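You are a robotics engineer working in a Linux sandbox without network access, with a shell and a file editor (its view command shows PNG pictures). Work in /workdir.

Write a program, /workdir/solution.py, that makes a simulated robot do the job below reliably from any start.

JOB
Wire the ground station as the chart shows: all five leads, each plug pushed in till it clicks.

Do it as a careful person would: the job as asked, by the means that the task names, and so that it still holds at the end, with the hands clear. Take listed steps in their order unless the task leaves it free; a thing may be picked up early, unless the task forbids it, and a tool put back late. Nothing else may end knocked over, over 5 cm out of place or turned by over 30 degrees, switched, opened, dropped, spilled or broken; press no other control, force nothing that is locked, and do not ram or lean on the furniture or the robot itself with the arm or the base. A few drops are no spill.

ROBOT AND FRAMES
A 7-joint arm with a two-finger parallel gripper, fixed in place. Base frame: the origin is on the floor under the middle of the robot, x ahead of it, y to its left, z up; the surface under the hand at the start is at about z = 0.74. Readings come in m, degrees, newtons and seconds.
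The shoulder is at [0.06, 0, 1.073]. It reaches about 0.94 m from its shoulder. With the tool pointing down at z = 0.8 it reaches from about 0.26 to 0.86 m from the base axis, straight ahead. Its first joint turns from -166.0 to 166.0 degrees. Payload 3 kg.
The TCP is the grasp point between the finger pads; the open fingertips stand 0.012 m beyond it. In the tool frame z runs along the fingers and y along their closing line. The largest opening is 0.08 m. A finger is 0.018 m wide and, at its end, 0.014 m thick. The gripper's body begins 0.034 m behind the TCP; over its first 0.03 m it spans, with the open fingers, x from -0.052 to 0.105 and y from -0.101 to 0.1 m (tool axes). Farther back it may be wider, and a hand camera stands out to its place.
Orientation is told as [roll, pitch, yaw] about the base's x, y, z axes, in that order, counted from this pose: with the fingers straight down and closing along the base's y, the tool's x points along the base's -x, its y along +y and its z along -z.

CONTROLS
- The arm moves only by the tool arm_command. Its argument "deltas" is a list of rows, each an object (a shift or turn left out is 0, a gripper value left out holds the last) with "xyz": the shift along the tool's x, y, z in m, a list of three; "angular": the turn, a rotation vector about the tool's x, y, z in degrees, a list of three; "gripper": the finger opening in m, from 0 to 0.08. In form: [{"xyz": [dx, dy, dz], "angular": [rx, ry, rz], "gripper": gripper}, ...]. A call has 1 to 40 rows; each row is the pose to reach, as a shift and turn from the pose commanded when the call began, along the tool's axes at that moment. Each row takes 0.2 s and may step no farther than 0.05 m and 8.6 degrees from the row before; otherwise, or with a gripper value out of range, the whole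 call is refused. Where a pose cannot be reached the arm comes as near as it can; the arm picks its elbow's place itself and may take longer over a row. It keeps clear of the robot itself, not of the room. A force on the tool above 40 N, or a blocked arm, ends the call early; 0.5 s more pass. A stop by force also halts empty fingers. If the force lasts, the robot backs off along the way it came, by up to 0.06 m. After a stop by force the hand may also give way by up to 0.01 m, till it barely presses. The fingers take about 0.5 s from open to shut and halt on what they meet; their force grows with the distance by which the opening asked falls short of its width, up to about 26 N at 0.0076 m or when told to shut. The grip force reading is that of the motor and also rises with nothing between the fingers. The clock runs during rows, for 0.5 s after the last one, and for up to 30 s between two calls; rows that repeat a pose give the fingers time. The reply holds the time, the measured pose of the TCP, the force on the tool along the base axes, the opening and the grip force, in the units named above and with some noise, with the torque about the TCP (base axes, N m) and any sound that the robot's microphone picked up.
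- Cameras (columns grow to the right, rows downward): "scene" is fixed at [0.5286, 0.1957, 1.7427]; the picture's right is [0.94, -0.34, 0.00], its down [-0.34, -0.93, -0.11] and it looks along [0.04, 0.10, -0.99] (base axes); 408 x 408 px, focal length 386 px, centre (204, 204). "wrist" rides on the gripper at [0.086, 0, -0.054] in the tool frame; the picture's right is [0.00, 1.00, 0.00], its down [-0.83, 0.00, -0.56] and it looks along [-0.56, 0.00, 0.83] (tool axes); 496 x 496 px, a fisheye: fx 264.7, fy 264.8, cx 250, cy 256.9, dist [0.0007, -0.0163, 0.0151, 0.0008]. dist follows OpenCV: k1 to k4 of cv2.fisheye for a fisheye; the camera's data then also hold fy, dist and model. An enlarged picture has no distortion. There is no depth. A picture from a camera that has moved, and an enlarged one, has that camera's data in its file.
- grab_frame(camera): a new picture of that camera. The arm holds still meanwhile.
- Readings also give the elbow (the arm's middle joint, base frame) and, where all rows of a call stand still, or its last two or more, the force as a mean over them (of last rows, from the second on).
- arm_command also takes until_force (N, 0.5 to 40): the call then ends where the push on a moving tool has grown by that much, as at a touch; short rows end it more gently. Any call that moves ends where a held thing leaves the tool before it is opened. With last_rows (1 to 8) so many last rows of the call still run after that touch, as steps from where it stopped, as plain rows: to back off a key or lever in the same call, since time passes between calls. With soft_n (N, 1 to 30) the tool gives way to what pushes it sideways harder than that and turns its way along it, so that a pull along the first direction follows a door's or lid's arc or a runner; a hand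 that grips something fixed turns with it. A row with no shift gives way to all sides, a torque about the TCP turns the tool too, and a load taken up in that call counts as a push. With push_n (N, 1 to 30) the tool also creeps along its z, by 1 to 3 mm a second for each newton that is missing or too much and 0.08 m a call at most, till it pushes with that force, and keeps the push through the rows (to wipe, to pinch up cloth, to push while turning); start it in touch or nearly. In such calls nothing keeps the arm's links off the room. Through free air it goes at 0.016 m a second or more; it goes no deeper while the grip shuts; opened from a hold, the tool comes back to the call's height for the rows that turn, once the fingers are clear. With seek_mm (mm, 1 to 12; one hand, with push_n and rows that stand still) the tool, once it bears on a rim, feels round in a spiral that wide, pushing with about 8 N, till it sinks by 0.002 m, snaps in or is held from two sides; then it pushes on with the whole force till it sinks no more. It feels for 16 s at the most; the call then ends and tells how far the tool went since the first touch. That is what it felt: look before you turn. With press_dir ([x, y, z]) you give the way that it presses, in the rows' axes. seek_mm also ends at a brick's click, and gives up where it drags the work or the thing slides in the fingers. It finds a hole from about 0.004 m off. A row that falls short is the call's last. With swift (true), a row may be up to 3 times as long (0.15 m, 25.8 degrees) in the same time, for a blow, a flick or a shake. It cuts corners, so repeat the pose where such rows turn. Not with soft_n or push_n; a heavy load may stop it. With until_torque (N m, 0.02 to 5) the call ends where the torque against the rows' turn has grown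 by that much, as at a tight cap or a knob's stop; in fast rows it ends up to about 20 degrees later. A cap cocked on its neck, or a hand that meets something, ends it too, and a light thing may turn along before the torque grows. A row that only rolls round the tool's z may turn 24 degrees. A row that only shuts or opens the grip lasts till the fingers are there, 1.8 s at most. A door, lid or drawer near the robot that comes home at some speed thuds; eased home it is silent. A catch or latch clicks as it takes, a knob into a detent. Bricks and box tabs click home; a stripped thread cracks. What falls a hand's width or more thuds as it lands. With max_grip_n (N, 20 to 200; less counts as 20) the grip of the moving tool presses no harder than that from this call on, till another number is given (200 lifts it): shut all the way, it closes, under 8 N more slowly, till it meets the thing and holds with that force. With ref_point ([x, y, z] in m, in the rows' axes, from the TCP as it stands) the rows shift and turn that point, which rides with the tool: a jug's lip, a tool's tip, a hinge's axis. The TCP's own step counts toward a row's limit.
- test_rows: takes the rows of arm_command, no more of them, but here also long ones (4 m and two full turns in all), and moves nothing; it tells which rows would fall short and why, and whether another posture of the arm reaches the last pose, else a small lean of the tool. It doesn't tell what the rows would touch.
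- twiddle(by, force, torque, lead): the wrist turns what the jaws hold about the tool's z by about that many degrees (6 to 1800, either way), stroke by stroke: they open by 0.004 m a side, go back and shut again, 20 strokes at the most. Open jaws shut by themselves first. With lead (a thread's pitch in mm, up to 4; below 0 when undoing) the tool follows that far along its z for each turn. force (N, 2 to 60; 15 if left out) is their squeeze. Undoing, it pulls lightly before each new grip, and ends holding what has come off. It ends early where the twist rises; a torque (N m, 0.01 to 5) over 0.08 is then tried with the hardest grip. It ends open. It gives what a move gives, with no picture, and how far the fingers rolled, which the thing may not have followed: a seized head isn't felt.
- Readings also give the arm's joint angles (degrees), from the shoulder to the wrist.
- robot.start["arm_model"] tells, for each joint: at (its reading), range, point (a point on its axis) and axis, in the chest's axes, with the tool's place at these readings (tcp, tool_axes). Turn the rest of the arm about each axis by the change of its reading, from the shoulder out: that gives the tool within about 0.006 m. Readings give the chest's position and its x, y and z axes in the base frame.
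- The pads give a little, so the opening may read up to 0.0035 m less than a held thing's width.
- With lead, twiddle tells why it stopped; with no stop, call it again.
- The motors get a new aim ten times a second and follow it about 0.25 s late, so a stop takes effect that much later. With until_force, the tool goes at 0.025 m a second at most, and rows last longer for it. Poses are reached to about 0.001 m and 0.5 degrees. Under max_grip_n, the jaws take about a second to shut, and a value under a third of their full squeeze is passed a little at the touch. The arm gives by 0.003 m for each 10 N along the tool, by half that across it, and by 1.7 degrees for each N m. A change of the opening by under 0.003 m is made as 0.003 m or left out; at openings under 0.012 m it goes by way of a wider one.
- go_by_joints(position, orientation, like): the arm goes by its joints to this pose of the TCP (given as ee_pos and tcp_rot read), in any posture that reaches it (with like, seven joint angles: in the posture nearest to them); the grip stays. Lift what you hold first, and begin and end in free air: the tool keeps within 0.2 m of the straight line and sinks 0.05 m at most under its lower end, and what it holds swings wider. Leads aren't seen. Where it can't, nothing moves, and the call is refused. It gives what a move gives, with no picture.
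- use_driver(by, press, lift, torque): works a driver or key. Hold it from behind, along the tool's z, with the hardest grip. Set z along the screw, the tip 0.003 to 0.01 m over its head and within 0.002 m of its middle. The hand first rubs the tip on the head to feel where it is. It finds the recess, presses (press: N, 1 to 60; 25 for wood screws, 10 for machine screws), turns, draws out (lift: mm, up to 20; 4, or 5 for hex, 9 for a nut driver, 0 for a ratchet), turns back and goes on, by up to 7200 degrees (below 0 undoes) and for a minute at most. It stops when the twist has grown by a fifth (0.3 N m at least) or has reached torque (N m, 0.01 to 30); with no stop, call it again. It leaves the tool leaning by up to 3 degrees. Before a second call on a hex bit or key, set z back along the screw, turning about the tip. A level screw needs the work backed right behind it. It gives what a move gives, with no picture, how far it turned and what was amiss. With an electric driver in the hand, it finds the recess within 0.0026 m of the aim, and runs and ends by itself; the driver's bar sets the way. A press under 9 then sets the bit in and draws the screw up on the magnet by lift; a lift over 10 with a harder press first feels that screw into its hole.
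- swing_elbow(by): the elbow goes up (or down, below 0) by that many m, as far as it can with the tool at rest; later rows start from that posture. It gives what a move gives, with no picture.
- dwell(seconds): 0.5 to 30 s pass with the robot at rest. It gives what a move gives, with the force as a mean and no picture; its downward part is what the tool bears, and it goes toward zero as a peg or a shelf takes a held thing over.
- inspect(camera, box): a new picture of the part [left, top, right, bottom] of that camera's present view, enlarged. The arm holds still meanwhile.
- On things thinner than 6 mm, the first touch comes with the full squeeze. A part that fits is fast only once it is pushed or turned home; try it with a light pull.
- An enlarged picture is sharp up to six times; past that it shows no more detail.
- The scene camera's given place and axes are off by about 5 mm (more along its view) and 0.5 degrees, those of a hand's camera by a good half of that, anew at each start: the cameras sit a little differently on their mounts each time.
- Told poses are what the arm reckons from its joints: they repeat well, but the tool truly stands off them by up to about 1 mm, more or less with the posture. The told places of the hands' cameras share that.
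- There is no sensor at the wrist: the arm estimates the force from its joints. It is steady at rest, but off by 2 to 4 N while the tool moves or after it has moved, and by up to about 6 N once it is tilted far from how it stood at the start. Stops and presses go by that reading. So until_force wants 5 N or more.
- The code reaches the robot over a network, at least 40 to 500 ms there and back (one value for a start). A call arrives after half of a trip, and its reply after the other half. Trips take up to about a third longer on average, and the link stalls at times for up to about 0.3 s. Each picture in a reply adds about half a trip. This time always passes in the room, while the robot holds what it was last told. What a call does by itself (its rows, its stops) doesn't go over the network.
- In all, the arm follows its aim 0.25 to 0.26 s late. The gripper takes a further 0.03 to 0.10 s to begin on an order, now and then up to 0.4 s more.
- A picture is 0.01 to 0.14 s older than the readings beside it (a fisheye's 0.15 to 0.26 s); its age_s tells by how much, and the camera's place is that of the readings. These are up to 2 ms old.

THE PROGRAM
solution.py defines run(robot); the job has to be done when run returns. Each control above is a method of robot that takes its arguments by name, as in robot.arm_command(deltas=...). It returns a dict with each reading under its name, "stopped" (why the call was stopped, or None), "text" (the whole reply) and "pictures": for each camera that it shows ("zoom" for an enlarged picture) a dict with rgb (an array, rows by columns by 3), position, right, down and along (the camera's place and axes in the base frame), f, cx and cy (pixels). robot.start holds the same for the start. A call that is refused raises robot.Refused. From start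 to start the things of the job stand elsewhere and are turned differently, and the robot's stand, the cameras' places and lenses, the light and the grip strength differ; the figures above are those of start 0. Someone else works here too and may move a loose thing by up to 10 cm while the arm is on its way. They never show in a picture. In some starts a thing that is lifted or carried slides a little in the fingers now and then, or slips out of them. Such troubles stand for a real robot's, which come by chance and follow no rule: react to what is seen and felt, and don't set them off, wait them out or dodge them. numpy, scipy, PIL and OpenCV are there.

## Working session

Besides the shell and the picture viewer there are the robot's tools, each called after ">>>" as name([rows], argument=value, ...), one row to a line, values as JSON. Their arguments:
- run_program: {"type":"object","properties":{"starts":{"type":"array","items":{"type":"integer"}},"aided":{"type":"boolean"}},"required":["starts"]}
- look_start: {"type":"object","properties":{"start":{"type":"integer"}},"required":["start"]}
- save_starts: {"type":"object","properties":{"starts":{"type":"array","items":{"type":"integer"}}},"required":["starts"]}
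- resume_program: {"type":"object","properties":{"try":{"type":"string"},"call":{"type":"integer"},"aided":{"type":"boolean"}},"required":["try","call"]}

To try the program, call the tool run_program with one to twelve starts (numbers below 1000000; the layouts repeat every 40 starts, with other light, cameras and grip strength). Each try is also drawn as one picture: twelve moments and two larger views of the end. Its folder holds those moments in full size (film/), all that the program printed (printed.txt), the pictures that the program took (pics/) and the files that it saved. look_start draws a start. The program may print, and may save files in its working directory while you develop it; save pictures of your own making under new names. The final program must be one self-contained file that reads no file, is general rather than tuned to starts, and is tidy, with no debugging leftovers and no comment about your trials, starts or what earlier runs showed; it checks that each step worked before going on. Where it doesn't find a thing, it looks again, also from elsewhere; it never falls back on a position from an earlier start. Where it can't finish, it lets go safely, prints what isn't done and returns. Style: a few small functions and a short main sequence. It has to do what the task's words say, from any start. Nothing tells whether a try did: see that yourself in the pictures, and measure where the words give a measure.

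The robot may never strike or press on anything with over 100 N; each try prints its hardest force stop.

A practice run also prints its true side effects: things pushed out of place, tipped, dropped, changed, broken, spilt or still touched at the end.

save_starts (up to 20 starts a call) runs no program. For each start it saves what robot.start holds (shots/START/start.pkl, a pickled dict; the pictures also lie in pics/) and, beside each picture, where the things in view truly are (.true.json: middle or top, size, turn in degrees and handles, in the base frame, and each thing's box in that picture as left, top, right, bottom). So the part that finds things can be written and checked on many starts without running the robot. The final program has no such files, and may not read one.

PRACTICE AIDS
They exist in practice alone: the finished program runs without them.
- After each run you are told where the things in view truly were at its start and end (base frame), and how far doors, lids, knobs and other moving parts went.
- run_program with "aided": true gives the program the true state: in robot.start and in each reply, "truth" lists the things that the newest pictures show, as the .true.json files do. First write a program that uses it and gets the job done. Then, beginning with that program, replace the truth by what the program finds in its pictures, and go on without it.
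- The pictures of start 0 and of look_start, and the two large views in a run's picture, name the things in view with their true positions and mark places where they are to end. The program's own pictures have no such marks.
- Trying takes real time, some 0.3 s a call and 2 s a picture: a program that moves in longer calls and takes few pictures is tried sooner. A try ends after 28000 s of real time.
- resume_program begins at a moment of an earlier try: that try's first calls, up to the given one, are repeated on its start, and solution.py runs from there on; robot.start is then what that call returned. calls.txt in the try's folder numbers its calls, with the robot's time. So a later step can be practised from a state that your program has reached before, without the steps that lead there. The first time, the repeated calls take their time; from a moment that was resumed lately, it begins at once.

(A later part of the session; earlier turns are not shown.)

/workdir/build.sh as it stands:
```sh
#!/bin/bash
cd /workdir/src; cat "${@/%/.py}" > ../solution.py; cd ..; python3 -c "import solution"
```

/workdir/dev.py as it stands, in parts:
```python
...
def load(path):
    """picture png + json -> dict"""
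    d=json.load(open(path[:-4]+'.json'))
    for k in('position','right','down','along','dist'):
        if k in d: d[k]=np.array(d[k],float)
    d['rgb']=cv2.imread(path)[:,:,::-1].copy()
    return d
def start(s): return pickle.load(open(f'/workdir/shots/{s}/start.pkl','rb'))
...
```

View /workdir/runs/065_start234/film.png

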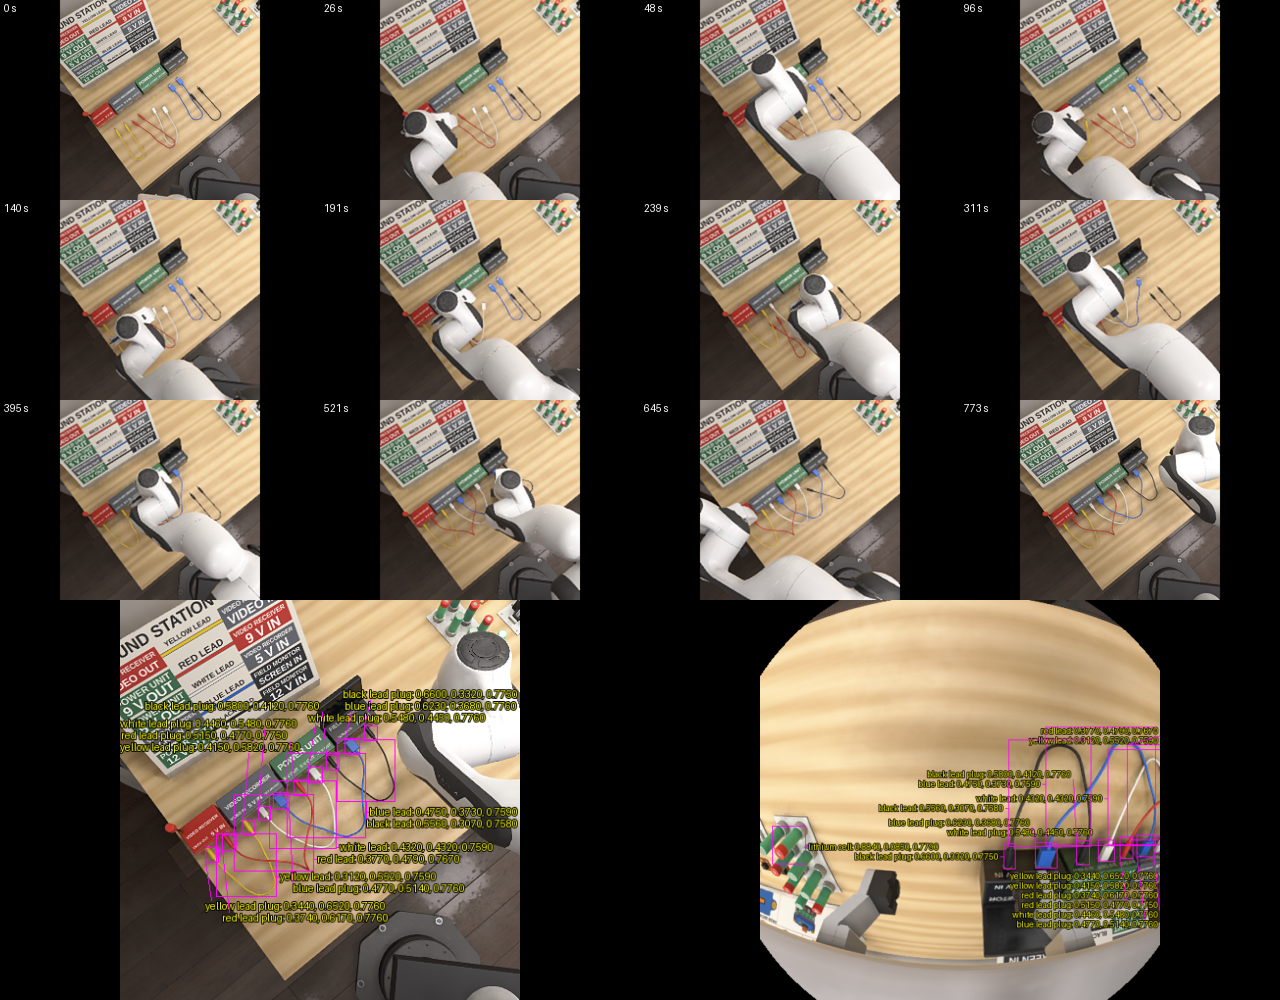

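```bash
cd /workdir && for d in runs/065_start*; do echo "== $d: $(tail -n 3 $d/printed.txt | tr '\n' '|')"; done; ls runs/065_start234/film
```

```text
== runs/065_start232: 10 of 10 plugs have clicked home.|
== runs/065_start233: 10 of 10 plugs have clicked home.|
== runs/065_start234: 10 of 10 plugs have clicked home.|
== runs/065_start235: 10 of 10 plugs have clicked home.|
== runs/065_start236: 10 of 10 plugs have clicked home.|
== runs/065_start237: 10 of 10 plugs have clicked home.|
== runs/065_start238: 10 of 10 plugs have clicked home.|
== runs/065_start239: 10 of 10 plugs have clicked home.|
== runs/065_start240: 10 of 10 plugs have clicked home.|
== runs/065_start241: 10 of 10 plugs have clicked home.|
== runs/065_start242: 10 of 10 plugs have clicked home.|
== runs/065_start243: 10 of 10 plugs have clicked home.|
00_0s.png
01_26s.png
02_48s.png
03_96s.png
04_140s.png
05_191s.png
06_239s.png
07_311s.png
08_395s.png
09_521s.png
10_645s.png
11_773s.png
```

```bash
cd /workdir && ls runs/065_start234 && sed -n 1,140p solution.py
```

```text
calls.txt
film
film.png
pics
printed.txt
solution.py
"""Wires the ground station: five leads, each plug pushed into its socket till it clicks.

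Lengths are in metres and angles in degrees. Past the survey, everything is planned in the
station's frame: the origin lies on the table under the first socket, x runs along the row of
boxes, y into their front and z up. A heading of 0 points straight at that front.
"""
import copy
import itertools
import re
from collections import namedtuple

import cv2
import numpy as np
from scipy import ndimage
from scipy.optimize import least_squares
from scipy.spatial.transform import Rotation

MM = 0.001
X, Y, Z = np.eye(3)
TABLE, SHOULDER = 0.74, np.array([0.06, 0, 1.073])

# Kinds of plug: its body, its metal nose, and the white bezel of the socket that takes it.
Kind = namedtuple('Kind', 'round width height body nose nose_width nose_height bezel')
JACK = Kind(True, 10 * MM, 10 * MM, 27 * MM, 13 * MM, 3.5 * MM, 3.5 * MM, (12.2 * MM, 12.2 * MM))
BARREL = Kind(True, 11 * MM, 11 * MM, 28 * MM, 9 * MM, 5.5 * MM, 5.5 * MM, (13.2 * MM, 13.2 * MM))
USB_C = Kind(False, 13 * MM, 8 * MM, 23 * MM, 6.5 * MM, 8.3 * MM, 2.5 * MM, (15.3 * MM, 10.2 * MM))
USB_A = Kind(False, 17 * MM, 9 * MM, 27 * MM, 8.5 * MM, 12 * MM, 4.5 * MM, (19.2 * MM, 11.2 * MM))
HDMI = Kind(False, 21 * MM, 11 * MM, 29 * MM, 8.5 * MM, 14 * MM, 4.5 * MM, (23.4 * MM, 13.3 * MM))
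RELIEF, CABLE = 9 * MM, 4 * MM

# The chart: each socket, its place along the row, and the lead and plug that it gets.
Socket = namedtuple('Socket', 'name x colour kind')
SOCKETS = [Socket('receiver VIDEO OUT', 0.000, 'yellow', JACK),
           Socket('receiver 9 V IN', 0.046, 'red', BARREL),
           Socket('recorder VIDEO IN', 0.100, 'yellow', JACK),
           Socket('recorder 5 V IN', 0.146, 'white', USB_C),
           Socket('recorder SCREEN OUT', 0.192, 'blue', HDMI),
           Socket('power unit 9 V OUT', 0.245, 'red', BARREL),
           Socket('power unit 5 V OUT', 0.291, 'white', USB_A),
           Socket('power unit 12 V OUT', 0.337, 'black', BARREL),
           Socket('monitor SCREEN IN', 0.398, 'blue', HDMI),
           Socket('monitor 12 V IN', 0.450, 'black', BARREL)]
SOCKET_Z, BOX_TOP, BOX_DEPTH = 0.036, 0.062, 0.064
BOXES = {'red': (-0.025, 0.071), 'grey': (0.076, 0.216), 'green': (0.221, 0.361),
         'black': (0.366, 0.481)}


# ---------------------------------------------------------------- frames and pictures

def pose(place=(0, 0, 0), turn=np.eye(3)):
    matrix = np.eye(4)
    matrix[:3, :3], matrix[:3, 3] = turn, place
    return matrix


def euler(order, *angles):
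    return Rotation.from_euler(order, np.squeeze(angles), degrees=True).as_matrix()


def apply(matrix, points):
    return np.asarray(points) @ matrix[:3, :3].T + matrix[:3, 3]


def yaw_of(frame):
    return np.degrees(np.arctan2(frame[1, 0], frame[0, 0]))


def pitch_of(frame):
    return np.degrees(np.arcsin(frame[2, 1]))


def hand(place, heading=0.0, lean=0.0):
    """The tool's pose with the camera behind the fingers, which lean ahead along the heading."""
    return pose(place, euler('yz', -lean, heading + 90) @ np.diag([-1.0, 1.0, -1.0]))


def ramp(value, low, high):
    return np.clip((value - low) / (high - low), 0, 1)


class View:
    """A picture with its camera, whose told pose is corrected by `mount` and put into `frame`."""

    def __init__(self, picture, frame=np.eye(4), mount=np.eye(4)):
        self.picture = picture
        axes = np.array([picture['right'], picture['down'], picture['along']]).T
        self.camera = np.linalg.inv(frame) @ pose(picture['position'], axes) @ mount
        self.eye = self.camera[:3, 3]

    def project(self, points):
        lens = self.picture
        local = (np.asarray(points) - self.eye) @ self.camera[:3, :3]
        if lens.get('model') == 'fisheye':
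            radius = np.maximum(np.hypot(local[..., 0], local[..., 1]), 1e-9)
            angle = np.minimum(np.arctan2(radius, local[..., 2]), 1.5)
            scale = angle * np.polyval([*lens['dist'][::-1], 1], angle ** 2) / radius
        else:
            scale = 1 / np.maximum(local[..., 2], 1e-6)
        focal = np.array([lens['f'], lens.get('fy', lens['f'])])
        return local[..., :2] * scale[..., None] * focal + (lens['cx'], lens['cy'])

    def sample(self, points):
        """The colours seen at a grid of points, black where they lie outside the picture."""
        pixels = np.clip(self.project(points), -1e4, 1e4).astype(np.float32)
        return cv2.remap(self.picture['rgb'].astype(np.float32), pixels, None, cv2.INTER_LINEAR)


def grid(origin, across, columns, down, rows):
    return origin + columns[None, :, None] * across + rows[:, None, None] * down


def span(half, step):
    count = int(round(half / step))
    return np.arange(-count, count + 1) * step


# ---------------------------------------------------------------- the arm

def heading_of(tool):
    """The tool's heading, counted within the range that the wrist can turn through."""
    return (np.degrees(np.arctan2(-tool[1, 1], -tool[0, 1])) + 150) % 360 - 150


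def between(start, end, step):
    """Poses from start to end, no farther apart than `step` and than a row may turn."""
    swing = heading_of(end) - heading_of(start)
    tilt = Rotation.from_matrix(start[:3, :3].T @ euler('z', -swing) @ end[:3, :3]).as_rotvec()
    shift = end[:3, 3] - start[:3, 3]
    turn = abs(swing) + np.degrees(np.linalg.norm(tilt))
    count = max(1, int(np.ceil(max(np.linalg.norm(shift) / step, turn / 8) - 1e-6)))
    return [pose(start[:3, 3] + part * shift, euler('z', part * swing) @ start[:3, :3]
                 @ Rotation.from_rotvec(part * tilt).as_matrix())
            for part in np.arange(1, count + 1) / count]


def shifted(tool, by):
    return pose(by) @ tool


class Arm:
```

```bash
cd /workdir && cat > tmp/chk065.py <<'E'
import numpy as np
# true end places of the plugs (yellow, red, white, blue, black), from the run's report
T={232:[(.415,.511),(.485,.44),(.445,.476),(.586,.335),(.517,.406),(.619,.303),(.548,.373),(.694,.227),(.651,.27),(.731,.19)],
233:[(.556,.511),(.485,.581),(.516,.547),(.656,.406),(.587,.477),(.689,.374),(.619,.443),(.765,.298),(.721,.341),(.801,.261)],
234:[(.344,.652),(.415,.582),(.374,.617),(.515,.477),(.446,.548),(.548,.445),(.477,.514),(.623,.368),(.58,.412),(.66,.332)],
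235:[(.379,.688),(.45,.617),(.409,.653),(.55,.512),(.481,.583),(.583,.48),(.513,.549),(.658,.404),(.615,.447),(.695,.367)],
236:[(.379,.617),(.309,.688),(.339,.653),(.48,.512),(.411,.583),(.513,.48),(.442,.549),(.588,.404),(.544,.447),(.624,.367)],
237:[(.415,.652),(.485,.582),(.445,.617),(.586,.477),(.517,.548),(.619,.445),(.548,.514),(.694,.368),(.651,.411),(.731,.332)],
238:[(.309,.617),(.379,.546),(.339,.582),(.48,.441),(.411,.512),(.513,.409),(.442,.479),(.588,.333),(.545,.376),(.625,.296)],
239:[(.415,.582),(.485,.511),(.445,.547),(.586,.406),(.517,.477),(.619,.374),(.548,.443),(.694,.298),(.651,.341),(.731,.261)],
240:[(.45,.546),(.521,.475),(.48,.511),(.621,.371),(.552,.441),(.654,.339),(.583,.408),(.729,.262),(.686,.306),(.766,.226)],
241:[(.309,.688),(.379,.617),(.479,.512),(.339,.653),(.411,.583),(.512,.48),(.442,.549),(.587,.404),(.545,.447),(.624,.367)],
242:[(.485,.582),(.556,.511),(.515,.547),(.656,.406),(.587,.477),(.689,.374),(.619,.443),(.764,.298),(.721,.341),(.801,.261)],
243:[(.309,.688),(.379,.617),(.339,.653),(.479,.512),(.411,.583),(.513,.48),(.442,.549),(.587,.404),(.545,.447),(.624,.367)]}
a=np.array([1,-1])/2**.5; b=np.array([1,1])/2**.5
R=[]
for k,p in T.items():
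    p=np.array(p); u=(p@a).reshape(5,2); v=(p@b).reshape(5,2)
    o=np.argsort(u,1); u=np.take_along_axis(u,o,1).ravel(); v=np.take_along_axis(v,o,1).ravel()
    R.append(np.r_[u-u[0],v-np.median(v)]*1000)
R=np.array(R); np.set_printoptions(precision=1,suppress=True,linewidth=150)
print('along row, mean',R[:,:10].mean(0)); print('max dev',abs(R[:,:10]-R[:,:10].mean(0)).max(0))
print('depth, mean',R[:,10:].mean(0)); print('max dev',abs(R[:,10:]-R[:,10:].mean(0)).max(0))
E
./py tmp/chk065.py; ls shots | wc -l; ls shots | head -50 | tr '\n' ' '; ls shots/$(ls shots | head -1)/*
```

```text
along row, mean [  0.   99.8  46.  245.  146.2 291.  192.2 398.  337.1 450. ]
max dev [0.  0.8 0.  0.4 0.5 0.4 0.9 0.6 0.5 0.4]
depth, mean [ 3.2  3.  -0.2 -0.2  1.3  0.6 -0.5 -0.3 -0.2 -0.2]
max dev [1.1 0.5 0.5 0.5 0.6 0.6 0.5 0.4 0.5 0.5]
40
0 1 10 11 12 13 14 15 16 17 18 19 2 20 21 22 23 24 25 26 27 28 29 3 30 31 32 33 34 35 36 37 38 39 4 5 6 7 8 9 shots/0/start.pkl

shots/0/pics:
000_scene.json
000_scene.png
000_scene.true.json
000_wrist.json
000_wrist.png
000_wrist.true.json
```

```bash
cd /workdir && cat > tmp/chart40.py <<'E'
import pickle, json, numpy as np, cv2, sys
sys.path.insert(0,'.')
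import solution as S
tiles=[]
for k in range(40):
    st=pickle.load(open(f'shots/{k}/start.pkl','rb'))
    tr=json.load(open(f'shots/{k}/pics/000_scene.true.json'))
    if k==0: print(str(tr)[:1500])
    things=tr if isinstance(tr,list) else tr.get('things',tr)
    ch=[t for t in things if 'chart' in str(t.get('name',''))]
    rgb=st['pictures']['scene']['rgb']
    if ch:
        b=ch[0].get('box'); 
        l,t,r,bo=[int(v) for v in b]
        c=rgb[max(t,0):bo,max(l,0):r]
    else:
        c=rgb[:230,:260]
    tiles.append(cv2.resize(c,(240,200),interpolation=cv2.INTER_CUBIC))
m=np.vstack([np.hstack(tiles[i*8:i*8+8]) for i in range(5)])
cv2.imwrite('tmp/charts.png',m[...,::-1])
E
./py tmp/chart40.py
```

```text
{'time_s': 0.0, 'things': [{'name': 'yellow lead', 'centre': [0.363, 0.388, 0.742], 'corners': [[0.324, 0.349, 0.742], [0.355, 0.331, 0.742], [0.416, 0.442, 0.745], [0.372, 0.462, 0.745]], 'top_z': 0.745, 'box': [112, 176, 133, 221]}, {'name': 'yellow lead plug', 'centre': [0.383, 0.485, 0.745], 'size': [0.01, 0.01, 0.049], 'yaw': -25.0, 'tilt': 90, 'foot_top_z': [0.74, 0.75], 'box': [113, 158, 118, 177]}, {'name': 'yellow lead plug', 'centre': [0.426, 0.465, 0.745], 'size': [0.01, 0.01, 0.049], 'yaw': -25.0, 'tilt': 90, 'foot_top_z': [0.74, 0.75], 'box': [131, 159, 136, 178]}, {'name': 'red lead', 'centre': [0.412, 0.339, 0.742], 'corners': [[0.36, 0.277, 0.742], [0.495, 0.377, 0.746], [0.469, 0.416, 0.745], [0.344, 0.301, 0.742]], 'top_z': 0.746, 'box': [128, 180, 170, 230]}, {'name': 'red lead plug', 'centre': [0.488, 0.431, 0.745], 'size': [0.011, 0.011, 0.046], 'yaw': -51.0, 'tilt': 90, 'foot_top_z': [0.74, 0.751], 'box': [154, 165, 165, 181]}, {'name': 'red lead plug', 'centre': [0.514, 0.392, 0.745], 'size': [0.011, 0.011, 0.046], 'yaw': -52.0, 'tilt':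 90, 'foot_top_z': [0.74, 0.751], 'box': [169, 175, 180, 191]}, {'name': 'white lead', 'centre': [0.477, 0.303, 0.742], 'corners': [[0.429, 0.26, 0.742], [0.553, 0.32, 0.744], [0.534, 0.363, 0.744], [0.417, 0.286, 0.742]], 'top_z': 0.744, 'box': [152, 190, 197, 242]}, {'name': 'white lead plug', 'centre': [0.551, 0.374, 0.744], 'size': [0.013, 0.008, 0.038], 'yaw': -59.0, 'tilt': 90, 'foot_top_z': [0.74, 0.748], 'box': [1
```

View /workdir/tmp/charts.png

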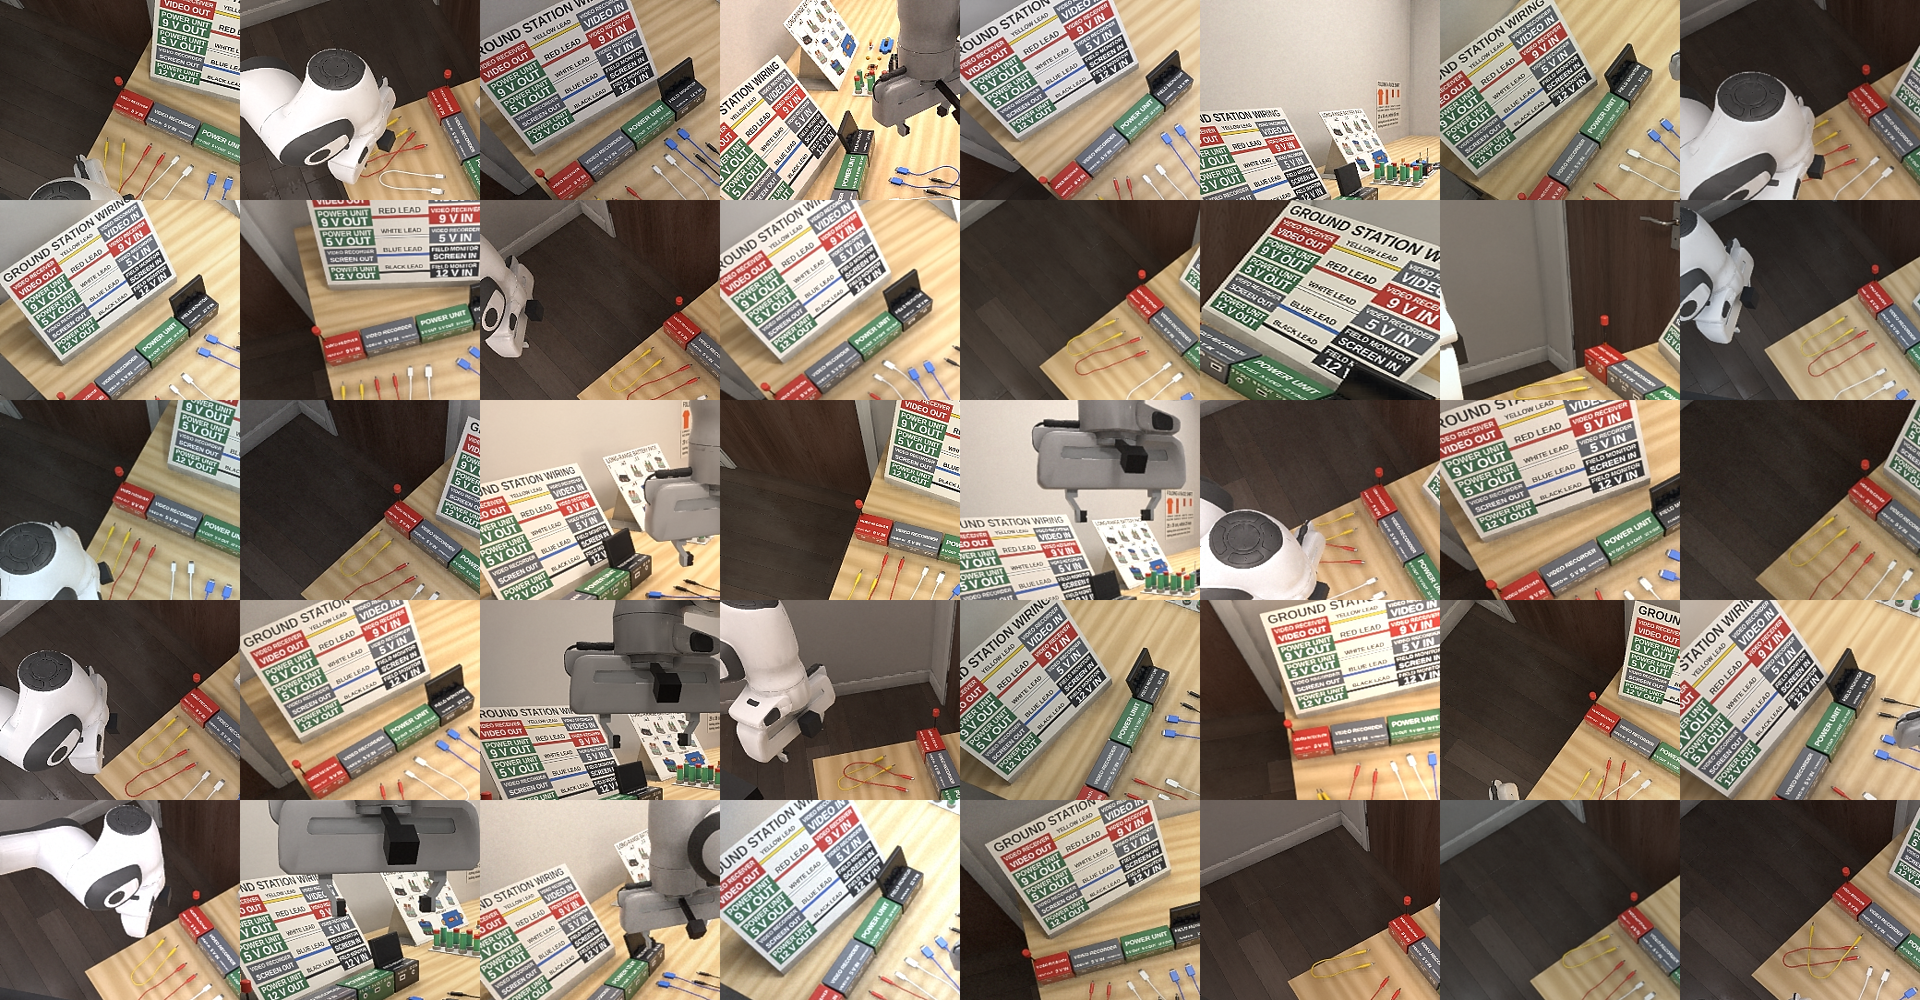

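```bash
cd /workdir && cat b.sh && ./b.sh; wc -l solution.py; sed -n 140,480p tmp/final_061.py
```

```text
#!/bin/bash
cd /workdir; ./build.sh a_head b_arm c_station d_survey e_leads f_plan g_act dbg dbg2 ${1:-quiet}
1342 solution.py
class Arm:
    """Moves the tool and takes wrist pictures, in the frame of the station."""

    def __init__(self, robot):
        self.robot, self.reading = robot, robot.start
        self.frame, self.mount, self.tip = np.eye(4), np.eye(4), np.eye(4)
        self.command = self.measured
        self.lens = robot.start['pictures']['wrist']
        self.camera = np.linalg.inv(self.command) @ View(self.lens).camera
        self.heard = []

    @property
    def told(self):
        turn = euler('xyz', self.reading['tcp_rot']) @ np.diag([-1.0, 1.0, -1.0])
        return pose(self.reading['ee_pos'], turn)

    @property
    def measured(self):
        return np.linalg.inv(self.frame) @ self.told @ self.tip

    @property
    def gap(self):
        return self.reading['finger_gap']

    def calibrate(self, frame, mount, tip):
        """Sets the station's frame, and how the camera and the fingers are off their told poses."""
        self.command = np.linalg.inv(frame) @ self.frame @ self.command @ np.linalg.inv(self.tip) @ tip
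        self.frame, self.mount, self.tip = frame, mount, tip

    def overreach(self, tool):
        """How far the wrist would lie beyond the arm's reach, and the way out from the shoulder."""
        tool = self.frame @ tool
        outward = (tool[:3, 3] - SHOULDER) * (1, 1, 0)
        outward /= np.linalg.norm(outward)
        aside = outward - (outward @ tool[:3, 2]) * tool[:3, 2]
        wrist = tool[:3, 3] - 0.207 * tool[:3, 2] - 0.088 * aside / np.linalg.norm(aside)
        return np.linalg.norm(wrist - SHOULDER) - 0.708, outward @ self.frame[:3, :3]

    def within_reach(self, tool):
        excess, outward = self.overreach(tool)
        return shifted(tool, -max(excess, 0) * outward)

    def listen(self, reply):
        """Notes the sounds of plugs: a snap as one goes home, a pop as one comes out."""
        for line in reply['text'].splitlines():
            if line.startswith('heard'):
                self.heard += re.findall('snap|pop', line)
        return reply

    def send(self, path, grip=None, **options):
        """One call along the path; tells whether it ran to its end."""
        steps = [self.tip @ np.linalg.inv(self.command) @ point @ np.linalg.inv(self.tip) for point in path]
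        rows = [{'xyz': step[:3, 3].tolist(),
                 'angular': Rotation.from_matrix(step[:3, :3]).as_rotvec(degrees=True).tolist()}
                for step in steps]
        if grip is not None:
            rows = [dict(row, gripper=float(grip)) for row in rows]
        self.reading = self.listen(self.robot.arm_command(deltas=rows, **options))
        ended = self.reading['stopped'] or 'out of reach' in self.reading['text']
        self.command = self.measured if ended else path[-1]
        return not ended

    def move(self, *targets, step=0.03, rest=0, **options):
        """Goes through the targets and stays for `rest` rows; tells whether nothing stopped it."""
        path = [self.command]
        for target in targets:
            path += between(path[-1], target, step)
        path = path[1:] + [path[-1]] * rest
        return all(self.send(path[first:first + 20], **options) for first in range(0, len(path), 20))

    def trim(self, target, within=0.3 * MM):
        """Takes out what the tool's measured place is still off the target."""
        for _ in range(3):
            error = target[:3, 3] - self.measured[:3, 3]
            if not within < np.linalg.norm(error) < 5 * MM:
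                break
            self.move(shifted(self.command, error), rest=1)

    def view(self, picture):
        return View(picture, self.frame, self.mount)

    def look(self, points):
        """An enlarged wrist picture of the given points."""
        camera = self.told @ self.camera
        lens = dict(self.lens, position=camera[:3, 3], right=camera[:3, 0], down=camera[:3, 1],
                    along=camera[:3, 2])
        pixels = self.view(lens).project(np.reshape(points, (-1, 3)))
        size = np.array(lens['rgb'].shape[1::-1]) - 1
        half = np.clip(np.ptp(pixels, axis=0).max() / 2, 42, size.min() // 2)
        middle = np.clip((pixels.min(0) + pixels.max(0)) / 2, half, size - half)
        box = [int(value) for value in (*(middle - half), *(middle + half))]
        return self.view(self.listen(self.robot.inspect(camera='wrist', box=box))['pictures']['zoom'])


def corners(centre, half):
    return np.asarray(centre) + (np.indices((2, 2, 2)).reshape(3, -1).T * 2 - 1) * half


# ---------------------------------------------------------------- finding the station

def box_colours(rgb):
    """How much each pixel looks like the top of each of the four boxes."""
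    red, green, blue = np.moveaxis(rgb, -1, 0)
    total = red + green + blue + 30
    seen = total > 45
    plain = ramp(blue / (np.maximum(red, green) + 5), 0.75, 0.9) * seen
    return {'red': ramp((red - np.maximum(green, blue)) / total, 0.15, 0.3),
            'green': ramp((green - np.maximum(red, blue)) / total, 0.02, 0.07),
            'grey': plain * ramp(total, 620, 520),
            'black': plain * ramp(total, 450, 330)}


def box_stencil(colour, yaw, step):
    """Weights that reward a box's colour on its top and punish it just behind and beside it."""
    offsets = span(0.3, step)
    local = grid(0, X, offsets, Y, offsets) @ euler('z', yaw) + (0.228, 0, 0)
    left, right = BOXES[colour]
    beyond = np.maximum(np.maximum(left - local[..., 0], local[..., 0] - right),
                        local[..., 1] - BOX_DEPTH)
    top = (beyond < 0) & (local[..., 1] > 0)
    rim = (beyond > 0) & (beyond < 0.03) & (local[..., 1] > 0)
    if colour in ('red', 'green'):
        return (top / top.sum() - 0.7 * rim / rim.sum()).astype(np.float32)
    return (0.4 * top / top.sum()).astype(np.float32)


def find_boxes(views, centre, half, step, yaws):
    """The score and frame of the best match of the row of boxes, facing the robot."""
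    points = grid(np.array([*centre[:2], TABLE + BOX_TOP]), X, span(half, step), Y, span(half, step))
    looks = [box_colours(view.sample(points)) for view in views]
    maps = {colour: np.mean([look[colour] for look in looks], 0, np.float32) for colour in BOXES}
    best = (0, None)
    for yaw in yaws:
        turn = euler('z', yaw)
        score = sum(cv2.filter2D(maps[colour], -1, box_stencil(colour, yaw, step),
                                 borderType=cv2.BORDER_CONSTANT) for colour in BOXES)
        score[points @ turn[:, 1] < 0.3] = 0
        if score.max() > best[0]:
            middle = points[np.unravel_index(score.argmax(), score.shape)]
            best = (score.max(), pose(middle - turn @ (0.228, 0, BOX_TOP), turn))
    return best


# A known point, on the station or (with the tool's pose) on the hand, and where a picture shows it.
Sighting = namedtuple('Sighting', 'point tool picture pixel')
PAD_CORNER = np.array([9, 9.4, 9.7]) * MM


def mouth(socket):
    return np.array([socket.x, 0, SOCKET_Z])


def bezel_match(view, socket, reach, step):
    """How well the socket's white bezel fits at each shift within `reach` on the boxes' front."""
    width, height = socket.kind.bezel
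    across, down = span(width / 2 + 2 * MM, step)[None], span(height / 2 + 2 * MM, step)[:, None]
    outside = (np.hypot(across, down) - width / 2 if socket.kind.round
               else np.maximum(abs(across) - width / 2, abs(down) - height / 2))
    bezel = ramp(outside, 0.3 * MM, -0.3 * MM) * ramp(outside, -3.6 * MM, -2.8 * MM)
    front = view.sample(grid(mouth(socket), X, span(across.max() + reach, step),
                             Z, span(down.max() + reach, step)))
    return cv2.matchTemplate(front.min(2), bezel.astype(np.float32), cv2.TM_CCOEFF_NORMED)


def peak(score, step):
    """Where a map of shifts along x and z peaks, between its cells."""
    row, column = np.clip(np.unravel_index(score.argmax(), score.shape), 1, len(score) - 2)
    fine = [0.5 * (a - c) / min(a - 2 * b + c, -1e-6)
            for a, b, c in (score[row, column - 1:column + 2], score[row - 1:row + 2, column])]
    across, up = (np.array([column, row]) + np.clip(fine, -1, 1) - len(score) // 2) * step
    return across * X + up * Z


def sight_sockets(view, sockets, reach):
    """A sighting of each of the sockets whose bezel shows clearly."""
    shift = peak(sum(np.maximum(bezel_match(view, socket, reach, 0.5 * MM), 0) ** 2
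                     for socket in sockets), 0.5 * MM)
    near = copy.copy(view)
    near.eye = view.eye - shift
    scores = [(socket, bezel_match(near, socket, 4 * MM, 0.2 * MM)) for socket in sockets]
    return [Sighting(mouth(socket), None, view.picture,
                     near.project(mouth(socket) + peak(score, 0.2 * MM)))
            for socket, score in scores if score.max() > 0.78]


def sight_fingers(arm, gap):
    """Sightings of the corners at the fingertips where the dark pads meet the white fingers."""
    arm.move(arm.command, rest=3, grip=gap)
    tool, step, sightings = arm.told, 0.2 * MM, []
    tips = corners(PAD_CORNER * (1, 0, 1), (0, gap / 2 + 0.024, 0.012))
    picture = arm.look(apply(arm.measured, tips)).picture
    view = View(picture, tool, arm.mount)
    across, down = np.meshgrid(span(6 * MM, step), span(6 * MM, step))
    pattern = np.where((down > 0) | (across > 4.8 * MM), 0.5, across > 0).astype(np.float32)
    for side in (-1, 1):
        corner = (PAD_CORNER + arm.gap / 2 * Y) * (1, side, 1)
        seen = view.sample(grid(corner, side * Y, span(14 * MM, step), Z, span(14 * MM, step)))
        score = cv2.matchTemplate(seen.mean(2), pattern, cv2.TM_CCOEFF_NORMED)
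        outward, _, deeper = peak(score, step)
        if score.max() > 0.7:
            sightings.append(Sighting(corner, tool, picture,
                                      view.project(corner + (0, side * outward, deeper))))
    return sightings


def adjust(arm, sightings):
    """Fits the station's frame, the camera's mount and the fingers' place; gives the misfit."""
    def unpack(x):
        shift, turn, camera_shift, camera_turn, fingers = x.reshape(5, 3)
        frame = pose(arm.frame[:3, 3] + shift * MM, euler('xyz', turn + (0, 0, yaw_of(arm.frame))))
        return frame, pose(camera_shift * MM, euler('xyz', camera_turn)), pose(fingers * MM)

    def misfit(x):
        frame, mount, tip = unpack(x)
        errors = []
        for point, tool, picture, pixel in sightings:
            view = View(picture, frame if tool is None else tool @ tip, mount)
            scale = np.linalg.norm(point - view.eye) / picture['f'] / MM
            errors += list((view.project(point) - pixel) * scale * (1 if tool is None else 3))
        spread = np.array([30, 30, 30, 0.02, 0.1, 5, 4, 4, 4, 0.4, 0.4, 0.4, 1, 1, 1])
        return np.array([*errors, *(0.2 * x / spread), 0.2 * (frame[2, 3] - TABLE) / MM])

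    fit = least_squares(misfit, np.zeros(15), loss='soft_l1', f_scale=0.4)
    arm.calibrate(*unpack(fit.x))
    return np.sqrt(np.mean(fit.fun[:2 * len(sightings)] ** 2)) * MM


def survey(arm):
    """Looks at the sockets from several sides, to fix their places and the camera's mount."""
    arm.move(hand((0.225, -0.12, 0.24)), rest=2, grip=0.08)
    whole = View(arm.robot.grab_frame(camera='wrist')['pictures']['wrist'])
    score, frame = find_boxes([whole], apply(arm.frame, (0.228, 0, 0)), 0.36, 0.004,
                              yaw_of(arm.frame) + np.arange(-12, 13))
    if score < 1.3:
        return False
    arm.calibrate(frame, np.eye(4), np.eye(4))
    arm.move(hand((0.225, -0.15, 0.09), 0, -15))
    fingers = sight_fingers(arm, 0.06) + sight_fingers(arm, 0.02)
    arm.move(arm.command, grip=0.08)
    sightings = []
    for x, heading, lean in [(0.225, 0, 25), (0.06, 0, 25), (0.06, 25, 0), (0.06, -25, 0),
                             (0.19, 25, 0), (0.27, -25, 0), (0.39, 0, 25), (0.39, 25, 5),
                             (0.39, -25, 5)]:
        place = (x, 0, 0.09 + 0.001 * lean) - 0.055 * euler('z', heading) @ Y
        arm.move(arm.within_reach(hand(place, heading, lean)), rest=2)
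        sockets = [socket for socket in SOCKETS if abs(socket.x - x) < 0.09]
        view = arm.look([corners(mouth(socket), (0.015, 0, 0.015)) for socket in sockets])
        sightings += sight_sockets(view, sockets, 0.008 if len(sightings) > 4 else 0.02)
        error = adjust(arm, sightings + fingers) if sightings else np.inf
    return len(sightings) >= 16 and len(fingers) >= 3 and error < 0.7 * MM


def find_station(arm):
    """Sets the arm's frame to the station's; looks again from higher up and round about."""
    robot, start = arm.robot, arm.measured
    views = [View(picture) for picture in robot.start['pictures'].values()]
    for swing in (0, -40, 40, None):
        score, frame = max((find_boxes(some, (0.2, 0), 0.95, 0.008, range(-180, 180, 4))
                            for some in (views, views[:1], views[1:])), key=lambda found: found[0])
        if score > 1.0:
            arm.calibrate(frame, np.eye(4), np.eye(4))
            if survey(arm):
                return True
        if swing is not None:
            lookout = pose(0.08 * Z, euler('z', swing)) @ start
            arm.move(shifted(arm.command, 0.1 * Z), np.linalg.inv(arm.frame) @ lookout, rest=2)
            views = [View(robot.grab_frame(camera=name)['pictures'][name])
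                     for name in ('scene', 'wrist')]
    return False


# ---------------------------------------------------------------- seeing the leads

COLOURS = ['yellow', 'red', 'white', 'blue', 'black']


def shades(rgb):
    """Each pixel's lightness, and its blue and its red against its green, on a log scale."""
    red, green, blue = np.moveaxis(np.log(cv2.GaussianBlur(rgb.astype(np.float32), (0, 0), 0.6) + 8), -1, 0)
    return np.dstack([red, blue - green, red - green])


def against_table(rgb):
    """The shades less those of the bare wood round about."""
    full = shades(rgb)
    small = full[::4, ::4]
    wood = (abs(small[..., 1] + 0.33) < 0.2) & (abs(small[..., 2] - 0.16) < 0.2) & (small[..., 0] > 4.5)
    table = middle = np.median(small[wood], 0) if wood.any() else np.float32([5.2, -0.3, 0.15])
    for _ in range(3):
        wood = (abs(small - table) < (0.45, 0.09, 0.07)).all(2)[..., None].astype(np.float32)
        weight = cv2.GaussianBlur(wood, (0, 0), 7)[..., None]
        table = (cv2.GaussianBlur(small * wood, (0, 0), 7) + 0.01 * middle) / (weight + 0.01)
    return full - cv2.resize(table, full.shape[1::-1])


def lead_colours(rgb):
    """How much each pixel looks like each of the leads."""
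    light, blue, red = np.moveaxis(against_table(rgb), -1, 0)
    cool = blue - red
    reddish, bluish = ramp(red, 0.15, 0.55), ramp(cool, 0.5, 0.7)
    yellowish = ramp(blue, -0.15, -0.52) * ramp(red, 0.35, 0.2) * ramp(light, -0.7, -0.5)
    pale = ramp(cool, 0.1, 0.24) * ramp(light, -0.5, -0.3)
    dark = ramp(2.5 * cool - light, 0.5, 0.85) * ramp(light, -0.3, -0.5) * ramp(cool, -0.2, -0.05)
    return np.array([yellowish, reddish, pale * (1 - bluish), bluish, dark * (1 - bluish)], np.float32)


class LeadView(View):
    """A view that is sorted into the colours of the leads."""

    def __init__(self, view):
        self.picture, self.camera, self.eye = view.picture, view.camera, view.eye
        self.colours = lead_colours(self.picture['rgb'])

    def likeness(self, points):
        """For each colour, how much of it is seen at a grid of points; NaN outside the picture."""
        pixels = np.clip(self.project(points), -1e4, 1e4).astype(np.float32)
        return np.array([cv2.remap(layer, pixels, None, cv2.INTER_LINEAR, borderValue=np.nan)
                         for layer in self.colours])


def agreed(views, points):
    """The mean likeness over the views that show each point, and the least sign of any lead."""
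    seen = np.array([view.likeness(points) for view in views])
    count = np.isfinite(seen[:, 0]).sum(0)
    least = np.nan_to_num(seen.sum(1), nan=9).min(0)
    return np.nansum(seen, 0) / np.maximum(count, 1), np.where(count > 1, least, 0)


def carve(views, flat, floor):
    """Points over a level grid that every view shows as part of a lead, and the colour of each."""
    points, colours = [], []
    for height in np.arange(2, 48, 3) * MM:
        layer = flat + height * Z
        mean, least = agreed(views, layer)
        solid = (least > 0.45) & (mean.max(0) > 0.55) & (layer[..., 1] < -0.004 - 0.55 * height)
        solid &= ~(floor & (mean.argmax(0) == COLOURS.index('black')))
        points.append(layer[solid])
        colours.append(ndimage.uniform_filter(mean * solid, (1, 3, 3)).argmax(0)[solid])
    return np.vstack(points), np.array(COLOURS)[np.concatenate(colours)]
```

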